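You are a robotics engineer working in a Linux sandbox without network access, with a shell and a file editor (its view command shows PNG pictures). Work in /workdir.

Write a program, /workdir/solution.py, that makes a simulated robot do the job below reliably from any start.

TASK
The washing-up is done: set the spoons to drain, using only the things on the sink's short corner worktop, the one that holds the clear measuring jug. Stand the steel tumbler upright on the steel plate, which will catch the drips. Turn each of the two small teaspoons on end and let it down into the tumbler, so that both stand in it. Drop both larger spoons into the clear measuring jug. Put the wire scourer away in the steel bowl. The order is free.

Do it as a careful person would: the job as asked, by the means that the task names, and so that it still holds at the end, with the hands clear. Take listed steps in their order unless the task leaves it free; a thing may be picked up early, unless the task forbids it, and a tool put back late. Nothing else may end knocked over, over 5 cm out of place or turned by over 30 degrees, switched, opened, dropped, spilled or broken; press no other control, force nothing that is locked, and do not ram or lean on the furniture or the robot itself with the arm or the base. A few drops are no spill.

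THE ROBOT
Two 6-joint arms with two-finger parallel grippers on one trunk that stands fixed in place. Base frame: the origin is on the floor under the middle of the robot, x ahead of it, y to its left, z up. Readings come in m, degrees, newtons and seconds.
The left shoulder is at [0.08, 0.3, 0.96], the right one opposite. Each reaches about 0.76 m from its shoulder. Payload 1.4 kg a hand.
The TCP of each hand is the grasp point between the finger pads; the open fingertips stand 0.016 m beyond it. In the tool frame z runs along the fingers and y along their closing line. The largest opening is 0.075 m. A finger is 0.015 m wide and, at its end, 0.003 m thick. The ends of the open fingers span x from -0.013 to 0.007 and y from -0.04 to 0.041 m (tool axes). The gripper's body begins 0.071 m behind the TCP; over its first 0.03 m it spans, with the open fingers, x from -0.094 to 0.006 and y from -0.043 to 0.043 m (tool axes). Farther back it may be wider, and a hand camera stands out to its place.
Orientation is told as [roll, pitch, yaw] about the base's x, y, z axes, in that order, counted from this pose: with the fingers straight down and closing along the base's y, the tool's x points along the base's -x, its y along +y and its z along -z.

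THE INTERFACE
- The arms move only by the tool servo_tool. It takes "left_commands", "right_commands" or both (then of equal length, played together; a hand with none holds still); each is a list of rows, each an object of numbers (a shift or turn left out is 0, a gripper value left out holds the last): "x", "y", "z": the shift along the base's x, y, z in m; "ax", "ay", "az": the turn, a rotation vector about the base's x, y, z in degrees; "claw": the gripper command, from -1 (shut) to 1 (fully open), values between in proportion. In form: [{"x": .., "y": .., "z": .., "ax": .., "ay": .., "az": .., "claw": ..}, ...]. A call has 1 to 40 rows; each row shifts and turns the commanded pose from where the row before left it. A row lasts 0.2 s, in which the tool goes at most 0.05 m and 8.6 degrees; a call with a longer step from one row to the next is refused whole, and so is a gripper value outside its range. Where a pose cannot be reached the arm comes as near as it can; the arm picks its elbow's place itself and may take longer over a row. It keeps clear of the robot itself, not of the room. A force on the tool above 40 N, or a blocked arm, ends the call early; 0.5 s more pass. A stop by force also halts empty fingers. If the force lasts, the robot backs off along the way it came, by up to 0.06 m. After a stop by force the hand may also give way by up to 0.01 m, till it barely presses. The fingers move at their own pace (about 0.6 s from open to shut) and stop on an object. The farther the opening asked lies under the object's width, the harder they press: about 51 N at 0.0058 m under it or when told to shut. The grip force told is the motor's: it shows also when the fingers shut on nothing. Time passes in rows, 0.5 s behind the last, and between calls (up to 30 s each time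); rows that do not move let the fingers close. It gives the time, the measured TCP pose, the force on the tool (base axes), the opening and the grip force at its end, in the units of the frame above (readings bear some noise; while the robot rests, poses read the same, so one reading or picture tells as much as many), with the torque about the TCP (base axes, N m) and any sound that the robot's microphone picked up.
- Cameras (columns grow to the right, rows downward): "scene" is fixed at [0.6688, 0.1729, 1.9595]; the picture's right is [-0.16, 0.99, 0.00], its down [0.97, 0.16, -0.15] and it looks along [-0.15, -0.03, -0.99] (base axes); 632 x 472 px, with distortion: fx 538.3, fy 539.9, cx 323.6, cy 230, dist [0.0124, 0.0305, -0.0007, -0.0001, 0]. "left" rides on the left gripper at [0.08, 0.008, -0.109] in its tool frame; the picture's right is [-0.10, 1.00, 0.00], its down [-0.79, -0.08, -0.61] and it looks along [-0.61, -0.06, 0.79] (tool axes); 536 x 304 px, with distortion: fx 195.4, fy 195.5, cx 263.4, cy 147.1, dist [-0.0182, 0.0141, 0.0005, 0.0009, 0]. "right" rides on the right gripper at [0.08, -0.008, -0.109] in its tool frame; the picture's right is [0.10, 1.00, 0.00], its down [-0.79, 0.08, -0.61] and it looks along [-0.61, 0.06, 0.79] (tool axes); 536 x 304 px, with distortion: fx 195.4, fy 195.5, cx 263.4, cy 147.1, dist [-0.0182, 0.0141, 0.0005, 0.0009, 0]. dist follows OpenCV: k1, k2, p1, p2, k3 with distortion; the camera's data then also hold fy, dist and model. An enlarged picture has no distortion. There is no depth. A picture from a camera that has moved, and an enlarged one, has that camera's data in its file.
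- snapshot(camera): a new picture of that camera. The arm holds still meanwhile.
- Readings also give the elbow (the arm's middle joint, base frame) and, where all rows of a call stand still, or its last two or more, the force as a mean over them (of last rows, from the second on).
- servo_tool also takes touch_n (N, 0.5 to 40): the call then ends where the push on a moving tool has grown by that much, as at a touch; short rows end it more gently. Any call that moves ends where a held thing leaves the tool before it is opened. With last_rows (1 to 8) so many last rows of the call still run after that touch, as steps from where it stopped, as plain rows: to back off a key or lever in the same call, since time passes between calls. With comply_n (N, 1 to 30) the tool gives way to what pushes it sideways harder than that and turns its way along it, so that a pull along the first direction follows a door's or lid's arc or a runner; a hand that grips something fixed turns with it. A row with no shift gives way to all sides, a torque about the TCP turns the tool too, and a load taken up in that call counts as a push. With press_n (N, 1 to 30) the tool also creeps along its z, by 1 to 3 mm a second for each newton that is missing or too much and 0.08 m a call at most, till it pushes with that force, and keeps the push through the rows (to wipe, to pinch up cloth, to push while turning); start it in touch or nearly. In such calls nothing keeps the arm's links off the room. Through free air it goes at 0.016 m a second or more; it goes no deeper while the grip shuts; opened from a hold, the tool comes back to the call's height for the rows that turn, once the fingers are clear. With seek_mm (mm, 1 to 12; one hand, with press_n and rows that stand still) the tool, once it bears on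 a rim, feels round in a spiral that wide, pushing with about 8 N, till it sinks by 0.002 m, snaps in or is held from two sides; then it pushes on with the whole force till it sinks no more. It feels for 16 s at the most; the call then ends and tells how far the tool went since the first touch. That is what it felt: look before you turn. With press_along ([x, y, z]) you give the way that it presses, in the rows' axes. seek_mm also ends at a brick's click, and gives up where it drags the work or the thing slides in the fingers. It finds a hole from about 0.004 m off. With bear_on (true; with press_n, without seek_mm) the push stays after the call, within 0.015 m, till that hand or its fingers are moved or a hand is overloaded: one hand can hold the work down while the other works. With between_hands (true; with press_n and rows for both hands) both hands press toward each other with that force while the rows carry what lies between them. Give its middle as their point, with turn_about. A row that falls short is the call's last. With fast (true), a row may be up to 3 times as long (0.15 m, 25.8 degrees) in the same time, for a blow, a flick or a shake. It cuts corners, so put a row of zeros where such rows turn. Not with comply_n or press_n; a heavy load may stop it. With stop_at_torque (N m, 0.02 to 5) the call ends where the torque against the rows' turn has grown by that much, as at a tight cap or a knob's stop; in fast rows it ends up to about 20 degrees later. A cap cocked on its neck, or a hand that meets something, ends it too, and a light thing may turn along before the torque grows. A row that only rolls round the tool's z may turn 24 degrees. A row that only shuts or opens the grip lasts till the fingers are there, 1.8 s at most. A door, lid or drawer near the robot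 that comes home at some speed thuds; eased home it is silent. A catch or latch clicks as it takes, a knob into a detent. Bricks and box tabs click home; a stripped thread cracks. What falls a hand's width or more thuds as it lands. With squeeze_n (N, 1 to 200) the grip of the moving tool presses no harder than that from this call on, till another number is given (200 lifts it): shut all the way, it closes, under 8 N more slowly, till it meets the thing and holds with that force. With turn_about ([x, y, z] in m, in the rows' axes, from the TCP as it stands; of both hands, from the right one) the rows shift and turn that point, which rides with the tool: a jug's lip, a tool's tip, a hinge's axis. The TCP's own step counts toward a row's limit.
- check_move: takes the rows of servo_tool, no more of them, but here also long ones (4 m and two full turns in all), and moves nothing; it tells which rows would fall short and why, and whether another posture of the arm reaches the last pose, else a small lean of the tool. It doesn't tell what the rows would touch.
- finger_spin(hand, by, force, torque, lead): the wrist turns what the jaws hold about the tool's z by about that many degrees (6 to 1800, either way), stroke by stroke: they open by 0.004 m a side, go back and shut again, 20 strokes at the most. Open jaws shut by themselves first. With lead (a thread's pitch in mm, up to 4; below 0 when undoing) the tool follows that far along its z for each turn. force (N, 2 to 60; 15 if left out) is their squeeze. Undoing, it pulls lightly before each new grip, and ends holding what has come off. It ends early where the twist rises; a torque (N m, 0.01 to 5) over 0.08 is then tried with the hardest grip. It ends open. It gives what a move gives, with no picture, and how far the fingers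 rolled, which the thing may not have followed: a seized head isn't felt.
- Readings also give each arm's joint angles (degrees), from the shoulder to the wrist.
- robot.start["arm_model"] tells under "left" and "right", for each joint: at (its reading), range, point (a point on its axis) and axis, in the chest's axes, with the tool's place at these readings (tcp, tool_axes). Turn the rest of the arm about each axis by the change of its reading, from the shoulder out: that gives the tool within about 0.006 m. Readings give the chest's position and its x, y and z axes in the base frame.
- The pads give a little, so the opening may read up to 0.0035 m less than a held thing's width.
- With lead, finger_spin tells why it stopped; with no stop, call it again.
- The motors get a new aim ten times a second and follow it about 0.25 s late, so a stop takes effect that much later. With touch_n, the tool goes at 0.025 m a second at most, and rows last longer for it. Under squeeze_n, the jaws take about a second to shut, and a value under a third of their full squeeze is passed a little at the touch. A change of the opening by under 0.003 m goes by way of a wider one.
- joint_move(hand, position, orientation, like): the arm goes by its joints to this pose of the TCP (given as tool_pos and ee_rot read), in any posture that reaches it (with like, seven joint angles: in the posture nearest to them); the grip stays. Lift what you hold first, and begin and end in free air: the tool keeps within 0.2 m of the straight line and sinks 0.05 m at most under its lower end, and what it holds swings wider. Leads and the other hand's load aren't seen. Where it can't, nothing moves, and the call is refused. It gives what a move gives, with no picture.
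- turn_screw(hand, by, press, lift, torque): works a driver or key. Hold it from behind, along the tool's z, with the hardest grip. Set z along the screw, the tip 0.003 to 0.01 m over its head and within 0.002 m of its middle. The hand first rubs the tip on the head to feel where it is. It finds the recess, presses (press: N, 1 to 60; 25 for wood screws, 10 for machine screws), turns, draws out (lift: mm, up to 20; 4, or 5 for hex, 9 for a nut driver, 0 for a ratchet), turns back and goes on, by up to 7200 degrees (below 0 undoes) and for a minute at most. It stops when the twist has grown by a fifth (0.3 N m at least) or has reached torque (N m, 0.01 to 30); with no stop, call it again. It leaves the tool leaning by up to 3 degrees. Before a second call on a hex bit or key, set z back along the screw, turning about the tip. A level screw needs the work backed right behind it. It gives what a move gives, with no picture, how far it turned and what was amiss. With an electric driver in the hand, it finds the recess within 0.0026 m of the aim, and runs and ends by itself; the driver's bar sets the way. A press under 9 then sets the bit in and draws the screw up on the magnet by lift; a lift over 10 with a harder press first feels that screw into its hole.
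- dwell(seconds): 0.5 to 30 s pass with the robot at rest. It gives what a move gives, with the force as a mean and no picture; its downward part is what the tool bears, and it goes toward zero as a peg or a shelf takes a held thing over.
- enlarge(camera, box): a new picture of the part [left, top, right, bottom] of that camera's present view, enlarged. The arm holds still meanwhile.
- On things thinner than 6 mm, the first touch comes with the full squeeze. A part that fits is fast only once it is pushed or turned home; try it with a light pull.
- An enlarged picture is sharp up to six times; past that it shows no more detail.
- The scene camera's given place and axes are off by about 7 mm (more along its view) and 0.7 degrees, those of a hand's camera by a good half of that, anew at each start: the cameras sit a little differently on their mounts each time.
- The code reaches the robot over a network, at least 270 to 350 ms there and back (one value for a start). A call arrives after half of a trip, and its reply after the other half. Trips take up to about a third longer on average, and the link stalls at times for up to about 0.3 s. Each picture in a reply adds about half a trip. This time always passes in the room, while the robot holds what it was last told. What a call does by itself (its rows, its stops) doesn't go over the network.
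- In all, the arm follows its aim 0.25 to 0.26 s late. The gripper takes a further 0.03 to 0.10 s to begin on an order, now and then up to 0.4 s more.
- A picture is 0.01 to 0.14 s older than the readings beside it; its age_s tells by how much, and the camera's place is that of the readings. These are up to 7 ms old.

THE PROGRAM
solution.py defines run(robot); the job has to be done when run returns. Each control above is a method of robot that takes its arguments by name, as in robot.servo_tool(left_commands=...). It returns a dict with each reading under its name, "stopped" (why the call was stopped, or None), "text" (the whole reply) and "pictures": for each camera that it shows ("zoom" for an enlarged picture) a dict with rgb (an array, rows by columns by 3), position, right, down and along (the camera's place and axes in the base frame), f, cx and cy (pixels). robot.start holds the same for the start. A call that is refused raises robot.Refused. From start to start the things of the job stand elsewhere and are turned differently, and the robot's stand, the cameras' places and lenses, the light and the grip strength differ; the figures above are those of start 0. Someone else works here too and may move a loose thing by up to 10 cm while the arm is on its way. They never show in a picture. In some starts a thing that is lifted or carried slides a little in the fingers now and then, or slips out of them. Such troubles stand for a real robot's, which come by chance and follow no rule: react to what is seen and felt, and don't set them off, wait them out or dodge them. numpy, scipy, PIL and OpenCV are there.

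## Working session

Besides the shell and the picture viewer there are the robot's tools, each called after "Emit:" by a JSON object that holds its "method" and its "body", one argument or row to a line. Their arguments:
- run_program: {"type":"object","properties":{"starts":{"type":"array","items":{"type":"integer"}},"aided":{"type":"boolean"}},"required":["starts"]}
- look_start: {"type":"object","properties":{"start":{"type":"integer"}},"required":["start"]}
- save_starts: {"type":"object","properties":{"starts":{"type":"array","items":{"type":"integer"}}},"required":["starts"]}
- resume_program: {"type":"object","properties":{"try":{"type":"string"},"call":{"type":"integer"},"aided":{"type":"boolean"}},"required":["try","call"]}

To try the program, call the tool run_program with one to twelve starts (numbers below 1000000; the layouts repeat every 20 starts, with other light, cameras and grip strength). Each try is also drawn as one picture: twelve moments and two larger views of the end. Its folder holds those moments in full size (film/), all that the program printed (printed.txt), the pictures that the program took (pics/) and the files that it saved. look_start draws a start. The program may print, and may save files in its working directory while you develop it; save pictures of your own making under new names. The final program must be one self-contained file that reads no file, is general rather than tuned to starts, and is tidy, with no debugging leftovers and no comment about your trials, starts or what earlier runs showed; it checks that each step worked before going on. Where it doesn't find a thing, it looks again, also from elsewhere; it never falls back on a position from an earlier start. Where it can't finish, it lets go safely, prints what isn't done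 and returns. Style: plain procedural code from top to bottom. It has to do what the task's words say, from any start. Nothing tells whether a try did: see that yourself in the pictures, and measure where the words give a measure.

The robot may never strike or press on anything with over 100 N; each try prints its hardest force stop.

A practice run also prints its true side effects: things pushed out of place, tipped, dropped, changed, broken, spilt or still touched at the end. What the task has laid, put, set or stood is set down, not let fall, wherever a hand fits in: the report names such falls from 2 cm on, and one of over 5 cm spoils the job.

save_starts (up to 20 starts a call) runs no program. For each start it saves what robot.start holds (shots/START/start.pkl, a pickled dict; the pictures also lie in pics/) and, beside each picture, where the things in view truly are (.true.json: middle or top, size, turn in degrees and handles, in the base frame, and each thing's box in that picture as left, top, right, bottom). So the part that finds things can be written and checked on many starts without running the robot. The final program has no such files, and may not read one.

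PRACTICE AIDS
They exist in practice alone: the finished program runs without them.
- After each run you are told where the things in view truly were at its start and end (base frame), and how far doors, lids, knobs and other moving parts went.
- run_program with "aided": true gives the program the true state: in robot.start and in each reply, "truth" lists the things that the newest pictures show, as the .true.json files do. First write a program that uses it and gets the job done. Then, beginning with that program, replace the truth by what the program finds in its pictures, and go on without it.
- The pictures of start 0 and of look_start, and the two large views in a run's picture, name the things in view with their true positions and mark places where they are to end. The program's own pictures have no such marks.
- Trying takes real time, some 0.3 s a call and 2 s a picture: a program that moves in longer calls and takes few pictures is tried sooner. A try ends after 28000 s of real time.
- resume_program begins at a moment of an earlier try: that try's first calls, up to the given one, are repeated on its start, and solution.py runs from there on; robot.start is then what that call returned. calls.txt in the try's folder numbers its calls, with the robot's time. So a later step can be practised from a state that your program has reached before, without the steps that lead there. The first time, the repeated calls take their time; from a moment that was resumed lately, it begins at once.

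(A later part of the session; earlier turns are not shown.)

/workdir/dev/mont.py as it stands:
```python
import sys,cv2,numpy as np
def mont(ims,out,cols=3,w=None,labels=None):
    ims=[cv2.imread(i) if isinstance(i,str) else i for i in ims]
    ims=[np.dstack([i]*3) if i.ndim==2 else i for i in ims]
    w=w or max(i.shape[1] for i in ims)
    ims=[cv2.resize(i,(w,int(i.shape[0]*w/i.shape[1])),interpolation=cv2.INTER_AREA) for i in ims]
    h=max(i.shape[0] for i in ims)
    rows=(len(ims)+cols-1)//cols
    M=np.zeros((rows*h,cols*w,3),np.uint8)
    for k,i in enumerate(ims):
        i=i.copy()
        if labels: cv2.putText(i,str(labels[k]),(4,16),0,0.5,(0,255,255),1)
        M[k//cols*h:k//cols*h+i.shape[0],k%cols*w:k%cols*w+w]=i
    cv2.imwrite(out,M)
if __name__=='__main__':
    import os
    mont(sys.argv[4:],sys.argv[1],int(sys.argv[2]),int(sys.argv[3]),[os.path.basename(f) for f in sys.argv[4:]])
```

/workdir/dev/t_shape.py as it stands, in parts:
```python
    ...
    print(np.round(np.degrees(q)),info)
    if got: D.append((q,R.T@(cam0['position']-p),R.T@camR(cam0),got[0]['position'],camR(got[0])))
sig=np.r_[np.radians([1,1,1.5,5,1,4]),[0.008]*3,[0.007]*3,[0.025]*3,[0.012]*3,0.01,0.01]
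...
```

View /workdir/view/a.png

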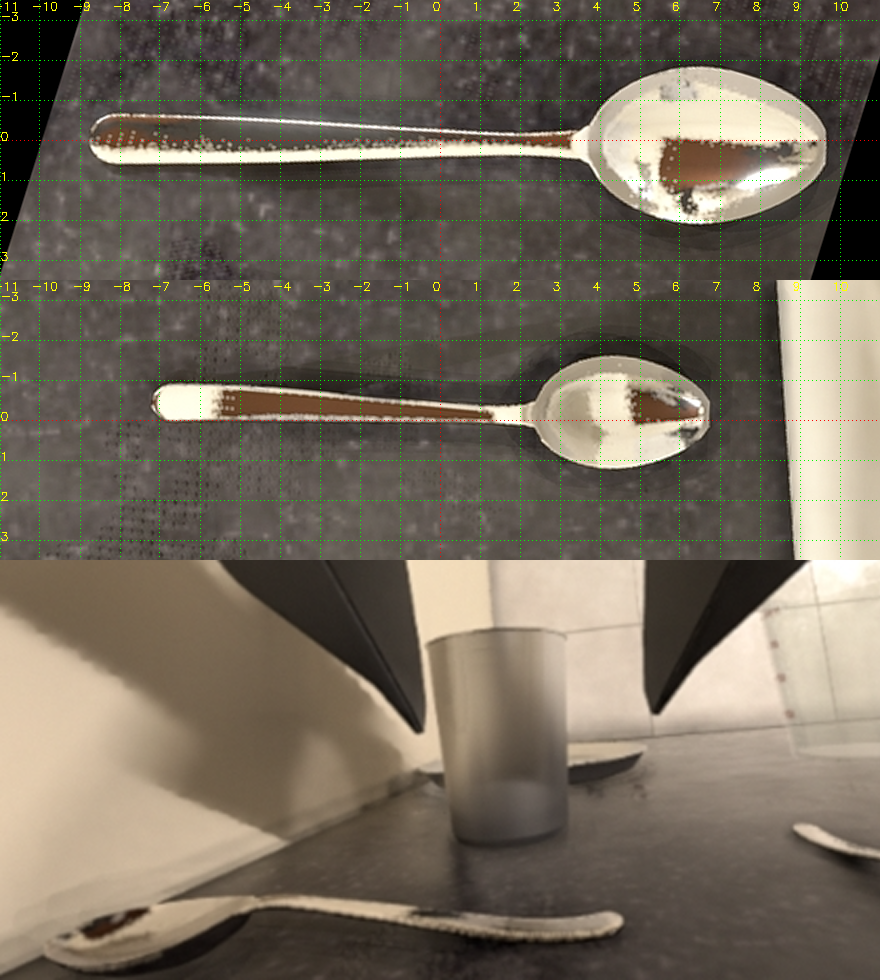

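```bash
cd /workdir; mkdir -p src; cat > src/10_base.py <<'EOF'
"""Sets the spoons to drain.

The scene camera's enlarged pictures are joined into a top view of the worktop, in which the things are
found by their outlines. The hand cameras are located on that view by the worktop's speckle, and this
calibrates the arms. Grasps and releases are chosen for reach and clearance. Every round begins with a
new look, so whatever was moved or dropped meanwhile is dealt with where it then is.
"""
import itertools

import cv2
import numpy as np
from scipy.ndimage import map_coordinates
from scipy.optimize import least_squares
from scipy.spatial.transform import Rotation

# Lengths are in m and angles in radians. A pose is a pair (position, rotation matrix).
DEG = np.pi / 180
UP = np.array([0.0, 0.0, 1.0])
TOP = 0.82  # height of the worktop

# Round things: radius at the foot, radius at the rim, height, thickness of the floor.
SHAPES = {
    "plate": (0.088, 0.104, 0.020, 0.004),
    "bowl": (0.038, 0.066, 0.051, 0.006),
    "jug": (0.047, 0.059, 0.145, 0.006),
    "tumbler": (0.0285, 0.0345, 0.092, 0.004),
    "scourer": (0.034, 0.034, 0.035, 0.0),
}
# Spoons: length, and half width and height along it from the handle's end, as shares of the length.
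LENGTHS = {"spoon": 0.189, "teaspoon": 0.140}
SPOON_WIDTH = ([0, 0.01, 0.03, 0.06, 0.2, 0.4, 0.62, 0.67, 0.70, 0.74, 0.79, 0.84, 0.90, 0.95, 0.98, 1],
               [0.005, 0.02, 0.032, 0.034, 0.031, 0.022, 0.0145, 0.017, 0.04, 0.075, 0.097, 0.103, 0.092, 0.065,
                0.04, 0.012])
SPOON_HEIGHT = ([0, 0.1, 0.2, 0.365, 0.5, 0.64, 0.7, 0.84, 1],
                [0.03, 0.015, 0.02, 0.05, 0.078, 0.098, 0.09, 0.065, 0.035])


# ---------------------------------------------------------------- geometry

def norm(v):
    return np.linalg.norm(v, axis=-1)


def unit(v):
    return v / (norm(v)[..., None] + 1e-12)


def vector(*parts):
    return np.stack(np.broadcast_arrays(*parts), -1).astype(float)


def level(angle):
    """The horizontal direction at this angle."""
    return vector(np.cos(angle), np.sin(angle), 0.0)


def bearing(v):
    return np.arctan2(v[..., 1], v[..., 0])


def combinations(*choices):
    """One array for each of the choices, holding all their combinations."""
    return np.array(list(itertools.product(*choices)), float).T


def about(axis, angle):
    """Rotations about the x, y or z axis (0, 1, 2)."""
    i, j = (axis + 1) % 3, (axis + 2) % 3
    R = np.zeros(np.shape(angle) + (3, 3))
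    R[..., axis, axis] = 1
    R[..., i, i] = R[..., j, j] = np.cos(angle)
    R[..., j, i] = np.sin(angle)
    R[..., i, j] = -np.sin(angle)
    return R


def turn(rotation_vector):
    return Rotation.from_rotvec(rotation_vector).as_matrix()


def turn_of(R):
    return Rotation.from_matrix(R).as_rotvec()


def back(R):
    return np.swapaxes(R, -1, -2)


def apply(R, v):
    return (R @ np.asarray(v, float)[..., None])[..., 0]


def attitude(heading, pitch, roll=0.0):
    """The tool pointing along the heading and by pitch below the horizontal."""
    return about(2, heading) @ about(1, np.pi / 2 + pitch) @ about(2, roll)


def camera_axes(picture):
    u, _, v = np.linalg.svd(np.array([picture["right"], picture["down"], picture["along"]]).T)
    return u @ v


def posed(picture, position, axes):
    """The same picture, taken from another place."""
    return dict(picture, position=position, right=axes[:, 0], down=axes[:, 1], along=axes[:, 2])


def project(picture, points):
    """Columns and rows at which the points show."""
    rel = points - picture["position"]
    depth = np.maximum(rel @ picture["along"], 1e-3)
    x, y = np.clip(rel @ picture["right"] / depth, -3, 3), np.clip(rel @ picture["down"] / depth, -3, 3)
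    k1, k2, p1, p2, k3 = picture.get("dist", np.zeros(5))
    r2 = x * x + y * y
    gain = 1 + r2 * (k1 + r2 * (k2 + r2 * k3))
    x, y = x * gain + 2 * p1 * x * y + p2 * (r2 + 2 * x * x), y * gain + p1 * (r2 + 2 * y * y) + 2 * p2 * x * y
    return vector(picture["f"] * x + picture["cx"], picture.get("fy", picture["f"]) * y + picture["cy"])


EOF
cat > src/30_view.py <<'EOF'
# ---------------------------------------------------------------- top views

CELL = 0.001
CORNER = np.array([0.15, -0.25])
GRID = vector(CORNER[0] + CELL * np.arange(860)[:, None], CORNER[1] + CELL * np.arange(980), TOP)


def blur(image, sigma):
    return cv2.GaussianBlur(image.astype(np.float32), (0, 0), sigma)


def blur_where(image, mask, sigma):
    return blur(image * mask, sigma) / (blur(mask, sigma) + 1e-4)


def shrink(mask, cells):
    return cv2.erode(mask.astype(np.uint8), np.ones((2 * cells + 1,) * 2, np.uint8)) > 0


def rectify(picture, usable=None):
    """The picture's log brightness on the worktop's plane, and where it has any."""
    light = np.log(picture["rgb"].mean(2, dtype=np.float32) + 10)
    inside = np.zeros(light.shape, np.uint8)
    inside[2:-2, 2:-2] = 1 if usable is None else usable[2:-2, 2:-2]
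    where = project(picture, GRID).astype(np.float32)
    return cv2.remap(light, where, None, cv2.INTER_CUBIC), cv2.remap(inside, where, None, cv2.INTER_NEAREST) > 0


def make_view(eye, light, seen):
    """A top view: brightness, its edges (of length up to 1) and where both are known."""
    smooth = blur_where(light, seen, 0.9)
    slope = np.dstack(np.gradient(smooth))
    seen = shrink(seen, 2)
    edges = slope / (norm(slope)[..., None] + 0.06) * seen[..., None]
    return {"eye": np.array(eye), "light": light, "edges": edges.astype(np.float32), "seen": seen}


def join_views(overview, tiles):
    """One top view from enlarged pictures, each brought to the overview's exposure."""
    base, seen = rectify(overview)
    light = base.copy()
    for tile in tiles:
        part, inside = rectify(tile)
        inside &= seen
        part += blur_where(base - blur(part, 1.0), shrink(inside, 3), 14)
        light[inside] = part[inside]
    return make_view(overview["position"], light, seen)


def flatten(view, points):
    """The cells of the view at which points above the worktop show."""
    eye = view["eye"]
    spread = (eye[2] - TOP) / np.maximum(eye[2] - points[..., 2:], 1e-3)
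    return (eye[:2] + (points[..., :2] - eye[:2]) * spread - CORNER) / CELL


def raise_to(view, cells, height):
    """The points at this height that show at these cells."""
    eye = view["eye"]
    xy = eye[:2] + (CORNER + cells * CELL - eye[:2]) * (eye[2] - height) / (eye[2] - TOP)
    return vector(xy[..., 0], xy[..., 1], height)


def look_up(image, cells):
    return map_coordinates(image, np.moveaxis(cells, -1, 0), output=np.float32, order=1)


# ---------------------------------------------------------------- finding things

def outward(loop):
    """Outward normals of an anticlockwise loop."""
    along = unit(np.roll(loop, -1, -2) - np.roll(loop, 1, -2))
    return vector(along[..., 1], -along[..., 0])


def contrast(view, loop):
    """For each point of a loop of cells, how clearly the view gets darker outward (-1 to 1)."""
    normal = outward(loop)
    return -look_up(view["edges"][..., 0], loop) * normal[..., 0] - look_up(view["edges"][..., 1], loop) * normal[..., 1]


def ring(centre, radius, count=72):
    return centre[..., None, :] + radius * level(np.linspace(0, 2 * np.pi, count, endpoint=False))


def spoon_points(kind, share, side=0.0):
    """Points of a spoon in its own frame: x from its middle toward the bowl, z above the worktop."""
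    return LENGTHS[kind] * vector(share - 0.5, side * np.interp(share, *SPOON_WIDTH), np.interp(share, *SPOON_HEIGHT))


def spoon_outline(kind, place):
    """The outline of a spoon lying at (x, y, yaw)."""
    share = np.r_[0, 0.012, np.linspace(0.03, 0.66, 22), np.linspace(0.69, 0.97, 14), 0.985, 1]
    loop = np.vstack([spoon_points(kind, share, -1), spoon_points(kind, share[::-1], 1)])
    return vector(place[..., 0], place[..., 1], TOP)[..., None, :] + loop @ back(about(2, place[..., 2]))


def spoon_score(view, kind, place):
    loop = flatten(view, spoon_outline(kind, place))
    return contrast(view, loop).sum(-1) / np.maximum(look_up(view["seen"], loop).sum(-1), 30)


def vessel_score(view, kind, place, foot=TOP):
    """How well an upright vessel at (x, y) matches: by its rim, and by its foot where that sticks out."""
    foot_radius, rim_radius, height, _ = SHAPES[kind]
    rim = flatten(view, ring(vector(place[..., 0], place[..., 1], foot + height), rim_radius))
    base = flatten(view, ring(vector(place[..., 0], place[..., 1], foot), foot_radius))
    middle = rim.mean(-2, keepdims=True)
    sticks_out = norm(base - middle) > norm(rim - middle) + 2
    rim_match = contrast(view, rim)
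    total = np.maximum(rim_match, -0.5 * rim_match).sum(-1) + (contrast(view, base) * sticks_out).sum(-1) * (kind == "jug")
    count = look_up(view["seen"], rim).sum(-1) + (look_up(view["seen"], base) * sticks_out).sum(-1) * (kind == "jug")
    return total / np.maximum(count, 24)


def climb(score, place, steps):
    """Searches round a place in finer and finer steps; gives the best place and its score."""
    offsets = combinations(*[np.arange(-2, 3)] * len(steps)).T * steps
    for scale in (1, 0.5, 0.25):
        trials = place + offsets * scale
        values = score(trials)
        place = trials[np.argmax(values)]
    return place, float(values.max())


def sweep(view, loop):
    """The contrast of a loop of cells, shifted to every second cell of the view."""
    if "coarse" not in view:
        view["coarse"] = cv2.resize(view["edges"], None, fx=0.5, fy=0.5, interpolation=cv2.INTER_AREA)
    cells = np.rint(loop / 2).astype(int)
    low = np.minimum(cells.min(0), 0)
    kernel = np.zeros(tuple(cells.max(0) - low + 1) + (2,), np.float32)
    np.add.at(kernel, tuple((cells - low).T), -outward(loop) / len(loop))
    return cv2.filter2D(view["coarse"][..., 0], -1, kernel[..., 0], anchor=(-low[1], -low[0])) + \
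        cv2.filter2D(view["coarse"][..., 1], -1, kernel[..., 1], anchor=(-low[1], -low[0]))


def peaks(values, count, apart):
    """Indices of the highest values, each some cells from the others."""
    values, found = values.copy(), []
    for _ in range(count):
        i, j = np.unravel_index(np.argmax(values), values.shape)
        if values[i, j] <= 0:
            break
        found.append((i, j))
        values[max(i - apart, 0):i + apart + 1, max(j - apart, 0):j + apart + 1] = 0
    return found


def find_line(view, axis, span, sign):
    """The longest straight edge across the given axis, as its place at 0 and its slope."""
    other = np.arange(*span, 0.004)
    place, slope = combinations(GRID[::1, 0, 0] if axis == 0 else GRID[0, ::1, 1], np.arange(-0.03, 0.031, 0.005))
    across = place[:, None] + slope[:, None] * other
    cells = (vector(*((across, other) if axis == 0 else (other, across))) - CORNER) / CELL
    step = np.eye(2)[axis] * 6
    rise = sign * (look_up(view["light"], cells + step) - look_up(view["light"], cells - step))
    values = sign * look_up(view["edges"][..., axis], cells) * np.clip(rise, 0, 0.8)
    return place, slope, values.mean(1)


def find_bounds(view):
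    """The lines of the wall on the left, the worktop's front edge and the sink's rim on the right."""
    bounds = {}
    for name, axis, span, sign, low, high in (("wall", 1, (0.35, 0.9), 1, 0.4, 0.72),
                                              ("front", 0, (-0.1, 0.45), -1, 0.18, 0.45),
                                              ("sink", 1, (0.45, 0.85), -1, -0.24, 0.15)):
        place, slope, values = find_line(view, axis, span, sign)
        values *= (low < place) & (place < high)
        if name == "sink":
            values *= place < bounds["wall"][0] - 0.5
            values *= place > place[values > 0.6 * values.max()].max() - 0.015
        best = np.argmax(values)
        bounds[name] = (place[best], slope[best])
    return bounds


def inside_by(bounds, name, points):
    """How far points lie on the worktop's side of one of its bounds."""
    place, slope = bounds[name]
    x, y = points[..., 0], points[..., 1]
    return {"wall": place + slope * x - y, "front": x - place - slope * y, "sink": y - place - slope * x}[name]


def on_worktop(bounds, points, margin):
    return np.all([inside_by(bounds, name, points) > margin for name in bounds], axis=0)


def coarse_points(view, height):
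    return raise_to(view, (GRID[::2, ::2, :2] - CORNER) / CELL + 0.5, height)


def find_vessel(view, bounds, kind, allowed=None, foot=TOP):
    """The best match for an upright vessel, as a thing with its score."""
    foot_radius, rim_radius, height, _ = SHAPES[kind]
    rim = flatten(view, ring(np.array([0.5, 0.2, foot + height]), rim_radius, 120))
    points = coarse_points(view, foot + height)
    free = on_worktop(bounds, points, foot_radius - 0.015) & (True if allowed is None else allowed(points))
    best = {"kind": kind, "score": 0.0}
    for index in peaks(np.abs(sweep(view, rim - rim.mean(0))) * free, 14, 2):
        place, score = climb(lambda p: vessel_score(view, kind, p, foot), points[index][:2], [0.002, 0.002])
        if score > best["score"]:
            best = {"kind": kind, "at": np.r_[place, foot], "yaw": 0.0, "score": score}
    return best


def find_handle(view, jug):
    """The direction of the jug's handle, by its two sides and the spout opposite."""
    yaw = np.arange(0, 360, 2) * DEG
    reach = np.linspace(0.064, 0.098, 12)
    handle = np.vstack([vector(reach, -0.012, 0.125), vector(reach[::-1], 0.012, 0.125)])
    side = np.linspace(0.032, -0.032, 24)
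    spout = vector(-0.072 + 0.68 * np.abs(side), side, SHAPES["jug"][2])
    values = 0
    for part in (handle, spout):
        match = contrast(view, flatten(view, jug["at"] + part @ back(about(2, yaw))))
        values = values + np.abs(match[:, 1:11].mean(1)) + np.abs(match[:, 13:23].mean(1))
    return yaw[np.argmax(values)]


def wiriness(view):
    """High where strong edges run in all directions."""
    ex, ey = view["edges"][..., 0], view["edges"][..., 1]
    xx, yy, xy = blur(ex * ex, 3), blur(ey * ey, 3), blur(ex * ey, 3)
    return np.clip((xx + yy) / 2 - np.sqrt((xx - yy) ** 2 / 4 + xy ** 2), 0, 0.16) / 0.16


def find_scourer(view, bounds, allowed):
    wires = wiriness(view)
    distance = norm(vector(np.arange(-46, 47)[:, None], np.arange(-46, 47))) * CELL
    body, round_it = (distance > 0.012) & (distance < 0.035), (distance > 0.038) & (distance < 0.046)
    values = cv2.filter2D(wires, -1, (body / body.sum() - 0.7 * round_it / round_it.sum()).astype(np.float32))
    points = raise_to(view, (GRID[..., :2] - CORNER) / CELL, TOP + 0.02)
    values *= on_worktop(bounds, points, -0.01) & allowed(points)
    index = np.unravel_index(np.argmax(values), values.shape)
    return {"kind": "scourer", "at": np.r_[points[index][:2], TOP], "yaw": 0.0, "score": float(values[index])}


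def find_spoons(view, bounds, allowed):
    """All spoons that lie flat, best first."""
    points, found = coarse_points(view, TOP), []
    free = on_worktop(bounds, points, -0.01) & allowed(points)
    yaws = np.arange(0, 360, 4) * DEG
    for kind in LENGTHS:
        middle = flatten(view, np.array([0.45, 0.2, TOP]))
        values = np.array([sweep(view, flatten(view, spoon_outline(kind, np.array([0.45, 0.2, yaw]))) - middle)
                           for yaw in yaws])
        for index in peaks(values.max(0) * free, 12, 6):
            place = np.r_[points[index][:2], yaws[np.argmax(values[:, index[0], index[1]])]]
            place, score = climb(lambda p: spoon_score(view, kind, p), place, [0.0015, 0.0015, 1.5 * DEG])
            found.append({"kind": kind, "at": np.r_[place[:2], TOP], "yaw": place[2], "score": score})
    spoons = []
    for spoon in sorted(found, key=lambda thing: -thing["score"]):
        if spoon["score"] > 0.3 and all(norm(spoon_bowl(spoon) - spoon_bowl(other)) > 0.02 for other in spoons):
            spoons.append(spoon)
    return spoons


def spoon_bowl(spoon):
    return spoon["at"] + 0.34 * LENGTHS[spoon["kind"]] * level(spoon["yaw"])


EOF
cat > dev/t_det.py <<'EOF'
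import sys,pickle,glob,json,time; sys.path.insert(0,'dev')
for f in ('10_base','30_view'): exec(open(f'src/{f}.py').read())
from mont import mont
np.set_printoptions(precision=3,suppress=True,linewidth=160)
def test(name,view,truth,draw=None):
    t0=time.time();b=find_bounds(view)
    th=[find_vessel(view,b,k) for k in('plate','bowl')]
    away=lambda p:np.all([norm(p[...,:2]-t['at'][:2])>SHAPES[t['kind']][1]+0.01 for t in th if t['kind'] in SHAPES],axis=0)
    th.append(find_vessel(view,b,'jug',away));th[-1]['yaw']=find_handle(view,th[-1])
    th.append(find_vessel(view,b,'tumbler',away));th.append(find_scourer(view,b,away));th+=find_spoons(view,b,away)
    s=f"{name} w{b['wall'][0]+.6*b['wall'][1]:.3f} f{b['front'][0]:.3f} s{b['sink'][0]+.6*b['sink'][1]:.3f} "
    off=None
    for t in th:
        c=[u for u in truth if 'centre' in u and u['name'].split()[-1]==t['kind']]
        u=min(c,key=lambda u:norm(np.array(u['centre'][:2])-t['at'][:2])) if c else None
        if u is None: s+=f"| {t['kind'][:3]} {t['score']:.2f} ? ";continue
        p=np.array(u['centre'][:2])-(0.0155*level(u['yaw']*DEG)[:2] if t['kind']=='jug' else 0)
        e=(t['at'][:2]-p)*1000
        s+=f"| {t['kind'][:3]} {t['score']:.2f} {e[0]:.0f},{e[1]:.0f}"+(f",{(t['yaw']/DEG-u['yaw']+180)%360-180:.0f}d " if t['kind'] in('jug','spoon','teaspoon') else ' ')
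    print(s,'%.1fs'%(time.time()-t0))
    return th,b
if __name__=='__main__':
  for f in sorted(glob.glob('runs/00[56]_*/log.pkl')):
    L=pickle.load(open(f,'rb'));r=[r for t,r in L if t=='scene'][0]
    view=join_views(r['pictures']['scene'],[r['pictures']['zoom'] for t,r in L if t=='tile'])
    test(f[9:16],view,r['truth'])
  for s in range(20):
    d=pickle.load(open(f'shots/{s}/start.pkl','rb'))
    test(s,join_views(d['pictures']['scene'],[]),json.load(open(f'shots/{s}/pics/000_scene.true.json'))['things'])
EOF
python3 dev/t_det.py
```

```text
start20 w0.492 f0.333 s-0.151 | pla 0.72 9,-9 | bow 0.70 24,175 | jug 0.34 -3,-175,-46d | tum 0.59 6,-8 | sco 0.52 6,-10 | spo 0.82 7,-9,1d | tea 0.80 9,-8,-0d | tea 0.79 8,-7,1d | spo 0.75 10,-9,1d | spo 0.40 38,-12,2d | tea 0.40 -10,-66,-15d | tea 0.39 -50,-60,-16d | tea 0.34 -15,-215,177d | tea 0.33 7,-216,177d  12.2s
start23 w0.602 f0.334 s-0.041 | pla 0.66 1,3 | bow 0.67 8,-0 | jug 0.57 7,1,3d | tum 0.54 42,-525 | sco 0.41 -3,-5 | tea 0.84 2,-2,1d | tea 0.76 2,-1,-0d | spo 0.70 5,-3,1d | spo 0.50 3,-2,1d | tea 0.43 -30,-3,-173d | tea 0.42 -4,-57,-179d | tea 0.40 -22,-172,-24d | spo 0.37 -103,22,97d | tea 0.35 -120,-1,87d | spo 0.32 -104,59,97d | spo 0.30 54,-2,-179d  9.5s
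start27 w0.543 f0.291 s-0.097 | pla 0.83 18,-7 | bow 0.63 188,189 | jug 0.49 -142,-186,-156d | tum 0.65 19,-3 | sco 0.45 17,-4 | tea 0.85 17,-4,0d | spo 0.82 16,-4,0d | tea 0.80 17,-4,0d | spo 0.80 15,-4,0d | tea 0.56 19,-53,-1d | tea 0.46 -14,-53,-179d | spo 0.43 41,-3,0d | tea 0.43 -15,-4,-175d | tea 0.42 -3,-4,-0d | spo 0.34 -59,-4,-180d  9.6s
start33 w0.643 f0.278 s0.004 | pla 0.87 1,-8 | bow 0.84 2,-5 | jug 0.53 1,-8,2d | tum 0.62 0,-7 | sco 0.51 3,-7 | tea 0.86 2,-6,0d | spo 0.84 3,-6,-0d | spo 0.80 3,-6,0d | tea 0.71 2,-6,0d | tea 0.43 198,-96,4d | tea 0.40 -53,6,-179d | tea 0.39 -30,1,-179d | spo 0.35 -118,72,178d | spo 0.33 28,-11,-1d  9.4s
start40 w0.500 f0.325 s-0.153 | pla 0.45 9,-2 | bow 0.70 12,181 | jug 0.31 5,-175,-52d | tum 0.52 -2,-1 | sco 0.49 -5,-15 | tea 0.75 -1,-1,1d | spo 0.74 -1,-6,1d | tea 0.71 1,-4,-0d | spo 0.65 -5,-9,1d | spo 0.46 20,-8,2d | tea 0.44 -61,-57,-15d | tea 0.44 -34,-62,-13d | tea 0.36 1,-216,177d  9.3s
0 w0.500 f0.336 s-0.134 | pla 0.80 5,1 | bow 0.74 7,6 | jug 0.70 7,4,0d | tum 0.72 7,2 | sco 0.50 10,4 | spo 0.74 8,2,1d | spo 0.70 10,4,1d | tea 0.57 7,1,0d | tea 0.47 4,-203,176d | tea 0.44 -12,-55,169d | tea 0.39 -52,-49,-15d | spo 0.35 -13,5,2d  8.9s
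1 w0.548 f0.282 s-0.092 | pla 0.75 12,-4 | bow 0.72 6,-1 | jug 0.42 5,-1,1d | tum 0.59 14,-2 | sco 0.50 8,-1 | spo 0.83 9,1,-0d | tea 0.80 11,1,-0d | tea 0.60 12,2,1d | tea 0.46 59,-123,8d | tea 0.46 31,-204,5d | tea 0.46 -1,18,-1d | tea 0.46 20,-204,-180d | tea 0.45 64,-207,5d | tea 0.45 -29,-127,-167d | spo 0.39 -21,4,1d | spo 0.34 -12,-24,6d  8.7s
2 w0.486 f0.323 s-0.150 | pla 0.85 0,-13 | bow 0.71 192,88 | jug 0.40 -179,-100,-42d | tum 0.59 4,-9 | sco 0.46 -2,-8 | spo 0.79 -2,-10,0d | tea 0.79 -1,-11,0d | tea 0.73 -1,-11,1d | spo 0.71 -2,-8,-1d | tea 0.44 5,-223,-106d | tea 0.43 -20,-70,173d | spo 0.41 -11,-37,-3d | tea 0.40 10,-204,66d | tea 0.39 13,-74,-12d | spo 0.37 27,-10,0d | spo 0.35 -84,-8,179d  9.0s
3 w0.595 f0.326 s-0.047 | pla 0.66 -0,-4 | bow 0.65 169,143 | jug 0.40 -157,-145,93d | tum 0.49 29,-530 | sco 0.28 -14,-17 | tea 0.65 -6,-3,-2d | tea 0.46 38,-15,178d | tea 0.44 -1,-3,-3d | tea 0.44 20,-9,-179d | tea 0.44 -64,-161,156d | tea 0.42 -37,3,3d | tea 0.42 -32,-175,-23d | tea 0.38 63,-20,-180d | tea 0.37 0,-189,-23d | spo 0.33 2,-7,2d  9.3s
4 w0.487 f0.316 s-0.156 | pla 0.77 -4,-13 | bow 0.57 25,192 | jug 0.45 -35,-200,122d | tum 0.50 -56,-516 | sco 0.43 -15,-15 | tea 0.84 -5,-12,-0d | spo 0.66 -5,-14,1d | spo 0.63 -4,-13,0d | tea 0.51 136,-111,151d | tea 0.45 82,-247,138d | tea 0.43 97,-106,-30d | tea 0.41 -0,19,174d | spo 0.39 51,155,93d | spo 0.39 -52,-0,2d  10.1s
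5 w0.562 f0.270 s-0.080 | pla 0.60 -2,12 | bow 0.55 99,224 | jug 0.34 -373,150,130d | tum 0.57 67,-506 | sco 0.22 -71,211 | spo 0.75 -4,12,-0d | spo 0.65 -7,12,-1d | tea 0.49 -3,18,1d | tea 0.48 -46,-186,-176d | tea 0.48 -23,-186,6d | tea 0.45 118,-96,18d | tea 0.45 154,-88,16d | spo 0.43 20,14,-0d | tea 0.38 -72,21,180d | tea 0.37 -77,-187,-176d | spo 0.37 24,19,0d | spo 0.35 67,26,176d | spo 0.33 -100,-73,84d | spo 0.32 -100,-112,85d  9.2s
6 w0.486 f0.333 s-0.152 | pla 0.78 4,-12 | bow 0.67 -11,198 | jug 0.49 17,-202,-32d | tum 0.58 6,-14 | sco 0.46 7,-11 | spo 0.73 5,-12,1d | spo 0.73 7,-12,0d | tea 0.54 -90,-250,121d | tea 0.49 -43,-133,117d | tea 0.43 6,-13,1d | spo 0.38 33,-10,-0d | spo 0.35 29,-12,0d | spo 0.34 -146,103,87d | spo 0.33 -82,-10,179d  8.7s
7 w0.562 f0.294 s-0.073 | pla 0.82 16,13 | bow 0.79 15,15 | jug 0.50 15,13,-2d | tum 0.66 17,11 | sco 0.46 17,16 | tea 0.74 19,14,0d | spo 0.68 16,14,-1d | spo 0.60 17,14,0d | tea 0.48 -16,16,-179d | tea 0.46 45,10,-1d | tea 0.45 -25,1,0d | tea 0.44 -96,0,-179d | spo 0.44 -47,52,0d  9.4s
8 w0.503 f0.325 s-0.131 | pla 0.82 -7,4 | bow 0.75 -5,7 | jug 0.60 -3,8,-2d | tum 0.42 50,-476 | sco 0.32 -11,6 | spo 0.73 -4,5,0d | spo 0.64 -4,6,0d | tea 0.60 -6,3,1d | tea 0.51 -4,4,1d | tea 0.42 -13,-49,-177d | tea 0.40 -30,-161,-11d | tea 0.37 -107,-16,133d | tea 0.35 -124,-212,87d | tea 0.35 -94,7,174d | spo 0.33 33,4,-1d | spo 0.32 -46,11,2d  9.0s
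9 w0.541 f0.371 s-0.107 | pla 0.49 3,-9 | bow 0.60 42,200 | jug 0.49 -44,-209,-37d | tum 0.52 -2,-7 | sco 0.36 -11,-20 | tea 0.74 -5,-10,1d | spo 0.72 -5,-13,1d | spo 0.71 -5,-12,1d | tea 0.63 -4,-10,1d | tea 0.45 41,1,177d | tea 0.45 -82,-150,-30d | tea 0.44 -30,-15,-2d | tea 0.43 -52,-83,-7d | spo 0.43 15,-18,-0d | tea 0.43 61,9,-180d | spo 0.36 25,-11,1d  8.3s
10 w0.497 f0.328 s-0.138 | pla 0.88 0,-2 | bow 0.77 0,2 | jug 0.59 0,-1,-2d | tum 0.42 4,-1 | sco 0.50 -1,1 | tea 0.81 0,-0,0d | spo 0.80 1,0,1d | spo 0.69 4,1,0d | tea 0.66 2,-1,1d | tea 0.46 -19,-72,-6d | tea 0.45 56,-2,177d | spo 0.45 22,-2,0d | tea 0.43 84,-4,177d | spo 0.34 -45,6,-178d | spo 0.32 16,78,7d  10.0s
11 w0.545 f0.322 s-0.088 | pla 0.85 -10,-3 | bow 0.76 -7,2 | jug 0.58 -7,-0,1d | tum 0.59 -6,-4 | sco 0.45 -4,-0 | spo 0.71 -5,-1,1d | spo 0.70 -6,-2,1d | tea 0.49 2,-106,150d | tea 0.48 -43,-218,-6d | tea 0.46 29,-116,-31d | tea 0.43 -16,-217,-7d | tea 0.42 -9,5,-8d | tea 0.42 -55,-219,173d | tea 0.40 6,-216,-8d | tea 0.37 52,-124,-31d | spo 0.34 -139,129,-71d | spo 0.32 -76,-92,-97d  11.6s
12 w0.541 f0.284 s-0.096 | pla 0.77 9,-9 | bow 0.67 9,-8 | jug 0.46 8,-9,-4d | tum 0.49 8,-5 | sco 0.43 8,-4 | spo 0.77 8,-7,0d | spo 0.64 8,-6,0d | tea 0.56 9,-9,0d | tea 0.47 22,-56,-1d | tea 0.44 5,-218,-44d | tea 0.41 -14,-56,-177d | spo 0.40 -80,-7,-178d | tea 0.38 24,-224,137d | spo 0.37 29,-5,2d | tea 0.36 195,-382,-178d | spo 0.35 -140,114,84d | spo 0.32 -52,-7,-176d  12.0s
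13 w0.644 f0.277 s0.008 | pla 0.75 -4,-5 | bow 0.65 -2,-3 | jug 0.57 -4,-4,2d | tum 0.56 -5,-3 | sco 0.45 0,-4 | tea 0.79 -3,-5,1d | spo 0.75 -2,-5,0d | spo 0.68 1,-5,1d | tea 0.60 -1,-5,0d | tea 0.47 -31,-10,-5d | spo 0.45 -103,68,176d | tea 0.44 18,-11,-0d | spo 0.44 -37,-1,3d | tea 0.43 145,-90,-0d | tea 0.41 34,4,176d | spo 0.38 -21,-0,2d  12.7s
14 w0.524 f0.285 s-0.111 | pla 0.81 9,-26 | bow 0.68 10,-20 | jug 0.38 10,-19,0d | tum 0.54 43,-489 | sco 0.27 -77,105 | spo 0.77 11,-20,-0d | tea 0.71 11,-21,0d | spo 0.71 11,-20,0d | tea 0.56 13,-21,-0d | tea 0.45 50,-90,-5d | tea 0.44 -15,-23,-176d | tea 0.44 69,-164,-9d | spo 0.37 19,250,-23d | spo 0.34 -22,166,-16d | spo 0.32 -49,-19,-179d | spo 0.32 -29,-21,-177d  11.8s
15 w0.601 f0.211 s-0.033 | pla 0.90 -18,1 | bow 0.85 -15,6 | jug 0.70 -15,3,1d | tum 0.56 -12,1 | sco 0.47 -16,6 | tea 0.81 -16,5,-1d | spo 0.76 -16,5,0d | spo 0.51 -16,4,1d | tea 0.47 -65,-164,-171d | spo 0.47 5,10,0d | tea 0.44 -39,51,177d | spo 0.38 -123,179,-60d | tea 0.37 -48,-5,148d | spo 0.31 -68,-3,178d  11.9s
16 w0.503 f0.318 s-0.138 | pla 0.61 -5,3 | bow 0.54 -5,5 | jug 0.33 -11,4,5d | tum 0.55 -2,4 | sco 0.33 -8,-1 | spo 0.67 -4,3,-0d | spo 0.66 -6,3,-1d | tea 0.48 -30,49,-3d | tea 0.47 -22,-57,162d | tea 0.45 -26,-71,-96d | tea 0.41 -5,4,-0d | tea 0.41 -53,-158,170d | spo 0.40 -40,123,13d | spo 0.37 -44,16,176d | spo 0.35 22,-1,-2d  11.2s
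17 w0.492 f0.327 s-0.150 | pla 0.68 -0,-6 | bow 0.60 142,161 | jug 0.35 -130,-161,58d | tum 0.54 -3,-4 | sco 0.38 5,-8 | spo 0.72 -2,-9,1d | tea 0.64 -2,-6,-0d | spo 0.59 3,-8,-0d | tea 0.51 -0,-10,2d | tea 0.47 -22,-151,-167d | tea 0.46 -21,-81,-0d | tea 0.46 5,4,168d | tea 0.41 -46,-159,12d | tea 0.41 2,-145,-167d | tea 0.40 31,49,175d | tea 0.39 18,31,176d | spo 0.37 -89,207,-115d | spo 0.36 36,-10,1d  9.7s
18 w0.506 f0.328 s-0.136 | pla 0.70 5,5 | bow 0.62 187,177 | jug 0.35 -175,-153,-17d | tum 0.61 2,7 | sco 0.43 8,12 | spo 0.73 3,6,0d | spo 0.68 1,6,-1d | tea 0.55 2,4,2d | spo 0.45 23,6,0d | tea 0.42 5,7,-1d | tea 0.42 -8,-48,-178d | tea 0.41 -66,-224,-179d | tea 0.39 -130,73,73d | spo 0.37 43,4,-2d | tea 0.36 7,-40,-1d | tea 0.35 -31,-364,92d | spo 0.33 35,6,0d | spo 0.33 -20,138,-159d  11.7s
19 w0.542 f0.321 s-0.092 | pla 0.88 -7,-7 | bow 0.82 -8,-4 | jug 0.61 -5,-6,0d | tum 0.58 -2,-8 | sco 0.54 -7,0 | tea 0.80 -5,-6,0d | spo 0.78 -6,-4,0d | spo 0.75 -6,-4,-0d | tea 0.50 92,-139,-8d | tea 0.47 28,-13,180d | tea 0.47 13,-57,-6d | tea 0.43 55,-19,-180d | tea 0.42 9,-137,173d | spo 0.42 17,-5,-1d | tea 0.41 27,-57,170d | spo 0.39 -21,173,168d | spo 0.34 -50,-3,-178d  9.8s
```

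```bash
cd /workdir; python3 - <<'EOF'
s=open('src/30_view.py').read()
i=s.index('def spoon_score')
s=s[:i]+'''def spoon_score(view, kind, place):
    """How well a lying spoon matches. Off the dark worktop it may be darker than what is round it."""
    loop = flatten(view, spoon_outline(kind, place))
    match, seen = contrast(view, loop), look_up(view["seen"], loop)
    if "light ground" in view:
        match = np.where(look_up(view["light ground"], loop) > 0.5, 0.8 * np.abs(match), match)
    bowl = np.abs(np.arange(80) - 39.5) < 16
    parts = [match[..., part].sum(-1) / np.maximum(seen[..., part].sum(-1), 16) for part in (bowl, ~bowl)]
    return (np.mean(parts, 0) + np.min(parts, 0)) / 2


def vessel_score(view, kind, place, foot=TOP):
    """How well the rim of an upright vessel at (x, y) matches; for the clear jug, also its foot."""
    foot_radius, rim_radius, height, _ = SHAPES[kind]
    rim = flatten(view, ring(vector(place[..., 0], place[..., 1], foot + height), rim_radius))
    match = contrast(view, rim)
    total, count = np.maximum(match, -0.5 * match).sum(-1), look_up(view["seen"], rim).sum(-1)
    if kind == "jug":
        base = flatten(view, ring(vector(place[..., 0], place[..., 1], foot), foot_radius))
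        middle = rim.mean(-2, keepdims=True)
        sticks_out = norm(base - middle) > norm(rim - middle) + 2
        total += (contrast(view, base) * sticks_out).sum(-1)
        count += (look_up(view["seen"], base) * sticks_out).sum(-1)
    return total / np.maximum(count, 24)


def climb(score, place, steps):
    """Searches round a place in finer and finer steps; gives the best place and its score."""
    offsets = combinations(*[np.arange(-2, 3)] * len(steps)).T * steps
    for scale in (1, 0.5, 0.25):
        trials = place + offsets * scale
        values = score(trials)
        place = trials[np.argmax(values)]
    return place, float(values.max())


def halved(image):
    return cv2.resize(image, None, fx=0.5, fy=0.5, interpolation=cv2.INTER_AREA)


def halved_points(view, height):
    return raise_to(view, (GRID[::2, ::2, :2] - CORNER) / CELL + 0.5, height)


def sweep(edges, loop):
    """The contrast of a loop of cells round (0, 0), shifted to every cell of the halved edges."""
    cells = np.rint(loop / 2).astype(int)
    low = np.minimum(cells.min(0), 0)
    kernel = np.zeros(tuple(np.maximum(cells.max(0), 0) - low + 1) + (2,), np.float32)
    np.add.at(kernel, tuple((cells - low).T), -outward(loop) / len(loop))
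    return sum(cv2.filter2D(edges[..., k], -1, kernel[..., k], anchor=(-low[1], -low[0])) for k in (0, 1))


def peaks(values, count, apart):
    """Indices of the highest values, each some cells from the others."""
    values, found = values.copy(), []
    for _ in range(count):
        i, j = np.unravel_index(np.argmax(values), values.shape)
        if values[i, j] <= 0:
            break
        found.append((i, j))
        values[max(i - apart, 0):i + apart + 1, max(j - apart, 0):j + apart + 1] = 0
    return found


def covered(view, points, cells=4):
    """The cells on and near the convex shape that the points span."""
    mask = np.zeros(GRID.shape[:2], np.uint8)
    hull = cv2.convexHull(np.clip(flatten(view, points.reshape(-1, 3)), -3000, 3000)[:, ::-1].astype(np.int32))
    cv2.fillConvexPoly(mask, hull, 1)
    cv2.polylines(mask, [hull], True, 1, 2 * cells + 1)
    return mask > 0


def without(view, mask):
    return dict(view, edges=view["edges"] * ~mask[..., None], seen=view["seen"] & ~mask)


def silhouette(view, thing):
    """The cells that a thing covers."""
    kind, at = thing["kind"], thing["at"]
    if kind in LENGTHS:
        outline = spoon_outline(kind, np.r_[at[:2], thing["yaw"]])
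        return covered(view, outline[24:56], 3) | covered(view, np.vstack([outline[:24], outline[56:]]), 3)
    foot_radius, rim_radius, height, _ = SHAPES[kind]
    mask = covered(view, np.array([ring(at, foot_radius), ring(at + height * UP, rim_radius)]))
    if kind == "jug":
        for low, high in (((0.05, -0.014, 0.03), (0.103, 0.014, 0.135)), ((-0.073, -0.02, 0.12), (-0.04, 0.02, 0.145))):
            mask |= covered(view, at + combinations(*zip(low, high)).T @ about(2, thing["yaw"]).T)
    return mask


def find_bounds(view):
    """The wall on the left, the worktop's front edge and the sink's rim on the right, each as a line."""
    bounds = {}
    for name, axis, sign, places, span in (("wall", 1, 1, (0.4, 0.71), (0.35, 0.9)),
                                           ("front", 0, -1, (0.17, 0.45), (-0.1, 0.45)),
                                           ("sink", 1, -1, (-0.24, 0.1), (0.45, 0.85))):
        place, slope = combinations(np.arange(*places, CELL), np.arange(-0.03, 0.031, 0.005))
        along = np.arange(*span, 0.005)
        across = place[:, None] + slope[:, None] * along
        cells = (vector(*((across, along) if axis == 0 else (along, across))) - CORNER) / CELL
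        step = 6 * np.eye(2)[axis]
        rise = sign * (look_up(view["light"], cells + step) - look_up(view["light"], cells - step))
        values = (sign * look_up(view["edges"][..., axis], cells) * np.clip(rise, 0, 0.8)).mean(1)
        if name == "sink":
            values *= place > place[values > 0.6 * values.max()].max() - 0.015
        bounds[name] = (place[np.argmax(values)], slope[np.argmax(values)])
    return bounds


def inside_by(bounds, name, points):
    """How far points lie on the worktop's side of one of its bounds."""
    place, slope = bounds[name]
    x, y = points[..., 0], points[..., 1]
    return place + slope * x - y if name == "wall" else x - place - slope * y if name == "front" else y - place - slope * x


def on_worktop(bounds, points, margin):
    return np.all([inside_by(bounds, name, points) > margin for name in bounds], axis=0)


def find_vessel(view, bounds, kind, foot=TOP, near=None, radius=0.0):
    """The best match for an upright vessel, anywhere or near a point."""
    foot_radius, rim_radius, height, _ = SHAPES[kind]
    rim = flatten(view, ring(np.array([0.5, 0.2, foot + height]), rim_radius, 120))
    points = halved_points(view, foot + height)
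    allowed = on_worktop(bounds, points, foot_radius - 0.015)
    if near is not None:
        allowed &= norm(points[..., :2] - near[:2]) < radius
    best = {"kind": kind, "at": np.zeros(3), "yaw": 0.0, "score": 0.0}
    for index in peaks(np.abs(sweep(halved(view["edges"]), rim - rim.mean(0))) * allowed, 14, 2):
        place, score = climb(lambda p: vessel_score(view, kind, p, foot), points[index][:2], [0.002, 0.002])
        if score > best["score"]:
            best.update(at=np.r_[place, foot], score=score)
    return best


def find_handle(view, jug):
    """The direction of the jug's handle, by its two sides and the spout opposite."""
    yaw = np.arange(0, 360, 2) * DEG
    reach, side = np.linspace(0.064, 0.098, 12), np.linspace(0.032, -0.032, 24)
    handle = np.vstack([vector(reach, -0.012, 0.125), vector(reach[::-1], 0.012, 0.125)])
    spout = vector(-0.072 + 0.68 * np.abs(side), side, SHAPES["jug"][2])
    values = 0
    for part in (handle, spout):
        match = contrast(view, flatten(view, jug["at"] + part @ back(about(2, yaw))))
        values = values + np.abs(match[:, 1:11].mean(1)) + np.abs(match[:, 13:23].mean(1))
    return yaw[np.argmax(values)]


def brightness(view, thing):
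    """The mean brightness inside a vessel's rim."""
    _, rim_radius, height, _ = SHAPES[thing["kind"]]
    return view["light"][covered(view, ring(thing["at"] + height * UP, 0.9 * rim_radius), 0)].mean()


def find_bowl_and_jug(view, bounds):
    """Their rims look equally wide from above, but the bowl is the brighter."""
    first = find_vessel(view, bounds, "bowl")
    second = find_vessel(without(view, silhouette(view, first)), bounds, "jug")
    bowl = max(first, second, key=lambda thing: brightness(view, thing))
    bowl = find_vessel(view, bounds, "bowl", near=bowl["at"], radius=0.05)
    view = without(view, silhouette(view, bowl))
    jug = find_vessel(view, bounds, "jug")
    jug["yaw"] = find_handle(view, jug)
    return bowl, jug


def find_scourer(view, bounds):
    """The scourer is a round patch in which strong edges run in all directions."""
    ex, ey = view["edges"][..., 0], view["edges"][..., 1]
    xx, yy, xy = blur(ex * ex, 3), blur(ey * ey, 3), blur(ex * ey, 3)
    wires = np.clip(((xx + yy) / 2 - np.sqrt((xx - yy) ** 2 / 4 + xy ** 2) - 0.05) / 0.11, 0, 1)
    distance = norm(vector(np.arange(-46, 47)[:, None], np.arange(-46, 47))) * CELL
    body, around = (distance > 0.012) & (distance < 0.035), (distance > 0.038) & (distance < 0.046)
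    values = cv2.filter2D(wires, -1, (body / body.sum() - 0.7 * around / around.sum()).astype(np.float32))
    points = raise_to(view, (GRID[..., :2] - CORNER) / CELL, TOP + 0.02)
    values *= on_worktop(bounds, points, -0.01)
    index = np.unravel_index(np.argmax(values), values.shape)
    return {"kind": "scourer", "at": np.r_[points[index][:2], TOP], "yaw": 0.0, "score": float(values[index])}


def fit_spoon(view, kind, place):
    place, score = climb(lambda p: spoon_score(view, kind, p), place, [0.0015, 0.0015, 1.5 * DEG])
    return {"kind": kind, "at": np.r_[place[:2], TOP], "yaw": place[2], "score": score}


def find_spoons(view, bounds):
    """All spoons that lie flat: ovals are looked for first, then a handle on each."""
    edges, points, found = halved(view["edges"]), halved_points(view, TOP + 0.01), []
    allowed = on_worktop(bounds, points, -0.04)
    yaws = np.arange(0, 360, 2) * DEG
    for kind, length in LENGTHS.items():
        ovals = [ring(np.zeros(3), length / CELL, 48)[:, :2] * [0.16, 0.103] @ about(2, yaw)[:2, :2].T
                 for yaw in np.arange(0, 180, 20) * DEG]
        for index in peaks(np.max([sweep(edges, oval) for oval in ovals], 0) * allowed, 14, 5):
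            middles = points[index] - 0.84 * length * level(yaws) + 0.5 * length * level(yaws)
            places = vector(middles[:, 0], middles[:, 1], yaws)
            found.append(fit_spoon(view, kind, places[np.argmax(spoon_score(view, kind, places))]))
    spoons = []
    for spoon in sorted(found, key=lambda thing: -thing["score"]):
        if spoon_score(view, spoon["kind"], np.r_[spoon["at"][:2], spoon["yaw"]]) > 0.3:
            spoons.append(spoon)
            view = dict(view, edges=view["edges"] * ~silhouette(view, spoon)[..., None])
    return spoons


def find_things(view, bounds):
    """The things that show in a top view. Each one found is blanked out for the next search."""
    plate = find_vessel(view, bounds, "plate")
    on_plate = silhouette(view, plate)
    bowl, jug = find_bowl_and_jug(without(view, on_plate), bounds)
    view = without(view, silhouette(view, jug))
    scourer = find_scourer(view, bounds)
    view = without(view, silhouette(view, bowl) | silhouette(view, scourer))
    tumbler = find_vessel(without(view, on_plate), bounds, "tumbler")
    view = without(view, silhouette(view, tumbler))
    view["light ground"] = on_plate | ~on_worktop(bounds, GRID, 0.0)
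    return [plate, bowl, jug, scourer, tumbler] + find_spoons(view, bounds)


'''
open('src/30_view.py','w').write(s)
s=open('dev/t_det.py').read()
a=s.index("    th=[find_vessel");b=s.index('    s=f"{name}')
s=s[:a]+"    th=find_things(view,b)\n"+s[b:]
s=s.replace("e=(t['at'][:2]-p)*1000","e=(t['at'][:2]-p)*1000\n        if t['kind'] in('bowl','jug'): s+='b%.1f '%brightness(view,t)").replace("for s in range(20)","for s in (2,3,5,9,14,16,17)")
open('dev/t_det.py','w').write(s)
EOF
python3 dev/t_det.py
```

```text
start20 w0.492 f0.333 s-0.151 | pla 0.72 9,-9 b4.8 | bow 0.54 7,-9 b4.5 | jug 0.68 9,-7,2d | sco 0.56 9,-9 | tum 0.59 6,-8 | spo 0.81 8,-9,0d | tea 0.79 9,-8,-0d | tea 0.77 8,-7,1d | spo 0.70 9,-9,1d | tea 0.37 486,-477,-76d | tea 0.37 -23,-478,-109d | tea 0.34 194,91,-90d  2.4s
start23 w0.602 f0.334 s-0.041 | pla 0.66 1,3 b4.7 | bow 0.67 8,-0 b4.4 | jug 0.57 7,1,3d | sco 0.51 4,-5 | tum 0.57 0,-1 | tea 0.84 2,-2,1d | tea 0.73 -1,-0,0d | spo 0.69 -0,-2,1d | spo 0.52 1,-1,0d  2.4s
start27 w0.543 f0.290 s-0.097 | pla 0.83 18,-7 b5.0 | bow 0.59 16,-6 b4.8 | jug 0.58 14,-7,0d | sco 0.51 17,-4 | tum 0.65 19,-3 | tea 0.85 16,-4,0d | tea 0.82 18,-4,0d | spo 0.81 15,-5,0d | spo 0.79 15,-4,0d | tea 0.31 418,-388,-6d  2.4s
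start33 w0.643 f0.278 s0.005 | pla 0.87 1,-8 b5.0 | bow 0.84 2,-5 b4.8 | jug 0.53 1,-8,2d | sco 0.57 3,-5 | tum 0.62 0,-7 | tea 0.86 2,-6,0d | spo 0.83 3,-6,0d | spo 0.77 3,-6,0d | tea 0.73 3,-6,1d | tea 0.31 -101,-412,111d | tea 0.30 -5,-440,89d  2.3s
start40 w0.500 f0.325 s-0.153 | pla 0.45 9,-2 b4.8 | bow 0.49 8,-6 b4.5 | jug 0.67 6,-5,2d | sco 0.51 -2,-13 | tum 0.52 -2,-1 | tea 0.73 -1,-0,1d | spo 0.72 0,-6,1d | tea 0.69 -3,-5,0d | spo 0.60 -5,-9,1d | tea 0.38 486,-479,-79d | tea 0.34 -30,-489,-109d | tea 0.33 186,99,-90d  2.3s
2 w0.486 f0.323 s-0.150 | pla 0.85 0,-13 b4.8 | bow 0.63 -2,-9 b4.5 | jug 0.69 -2,-8,0d | sco 0.50 -0,-8 | tum 0.59 4,-9 | tea 0.78 -0,-11,0d | spo 0.78 -2,-10,0d | tea 0.72 0,-10,1d | spo 0.71 -2,-7,-1d | spo 0.37 -246,163,-2d | tea 0.36 -36,-458,68d  2.4s
3 w0.595 f0.326 s-0.046 | pla 0.66 -0,-4 b4.8 | bow 0.53 4,-4 b4.5 | jug 0.61 3,-3,1d | sco 0.31 2,-8 | tum 0.48 0,-6 | tea 0.63 -5,-2,-2d | spo 0.46 1,-10,-4d | tea 0.37 -1,-3,-4d | tea 0.36 41,-390,178d | tea 0.30 -188,-379,1d  2.4s
5 w0.562 f0.270 s-0.080 | pla 0.60 -2,12 b5.2 | bow 0.33 -309,376 b4.7 | jug 0.52 -5,10,0d | sco 0.42 -7,12 | tum 0.52 -1,11 | spo 0.73 -4,12,-0d | spo 0.65 -5,12,-0d | tea 0.64 -4,15,-1d | tea 0.36 -6,-435,88d | tea 0.35 492,-436,107d | tea 0.33 -158,-274,41d  2.3s
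9 w0.541 f0.371 s-0.107 | pla 0.49 3,-9 b4.6 | bow 0.60 42,200 b4.6 | jug 0.64 3,-14,3d | sco 0.36 -9,-18 | tum 0.52 -2,-7 | tea 0.72 -6,-10,1d | spo 0.71 -5,-14,0d | spo 0.70 -5,-12,1d | tea 0.60 -3,-10,1d | tea 0.35 -195,44,-8d | spo 0.33 118,319,4d | spo 0.31 -230,80,-22d | spo 0.31 71,-272,-158d  2.3s
14 w0.524 f0.285 s-0.111 | pla 0.81 9,-26 b4.8 | bow 0.68 10,-20 b4.5 | jug 0.38 10,-19,0d | sco 0.49 11,-19 | tum 0.46 14,-25 | spo 0.76 12,-20,-0d | spo 0.69 11,-20,0d | tea 0.62 10,-20,0d | tea 0.56 13,-21,0d | tea 0.44 110,94,140d | tea 0.35 502,-481,99d | spo 0.32 -139,173,20d | tea 0.31 188,146,-26d | tea 0.31 450,125,138d  2.6s
16 w0.503 f0.318 s-0.138 | pla 0.61 -5,3 b4.8 | bow 0.54 -5,5 b4.4 | jug 0.33 -11,4,5d | sco 0.30 -7,2 | tum 0.55 -2,4 | spo 0.66 -4,3,0d | spo 0.66 -6,3,-1d | tea 0.44 -28,50,-3d | tea 0.41 -4,4,-0d | tea 0.37 462,-434,104d | tea 0.36 -41,-433,77d | tea 0.32 275,157,89d  2.4s
17 w0.492 f0.327 s-0.150 | pla 0.68 -0,-6 b4.8 | bow 0.54 -1,-9 b4.5 | jug 0.57 2,-4,2d | sco 0.38 5,-7 | tum 0.54 -3,-4 | spo 0.70 -2,-9,1d | spo 0.57 5,-9,1d | tea 0.50 -1,-5,0d | tea 0.43 -88,-84,-156d | tea 0.43 2,-10,2d | tea 0.38 455,-460,-79d | spo 0.33 138,-248,4d | spo 0.32 300,-250,162d | spo 0.32 2,-330,-123d  2.3s
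```

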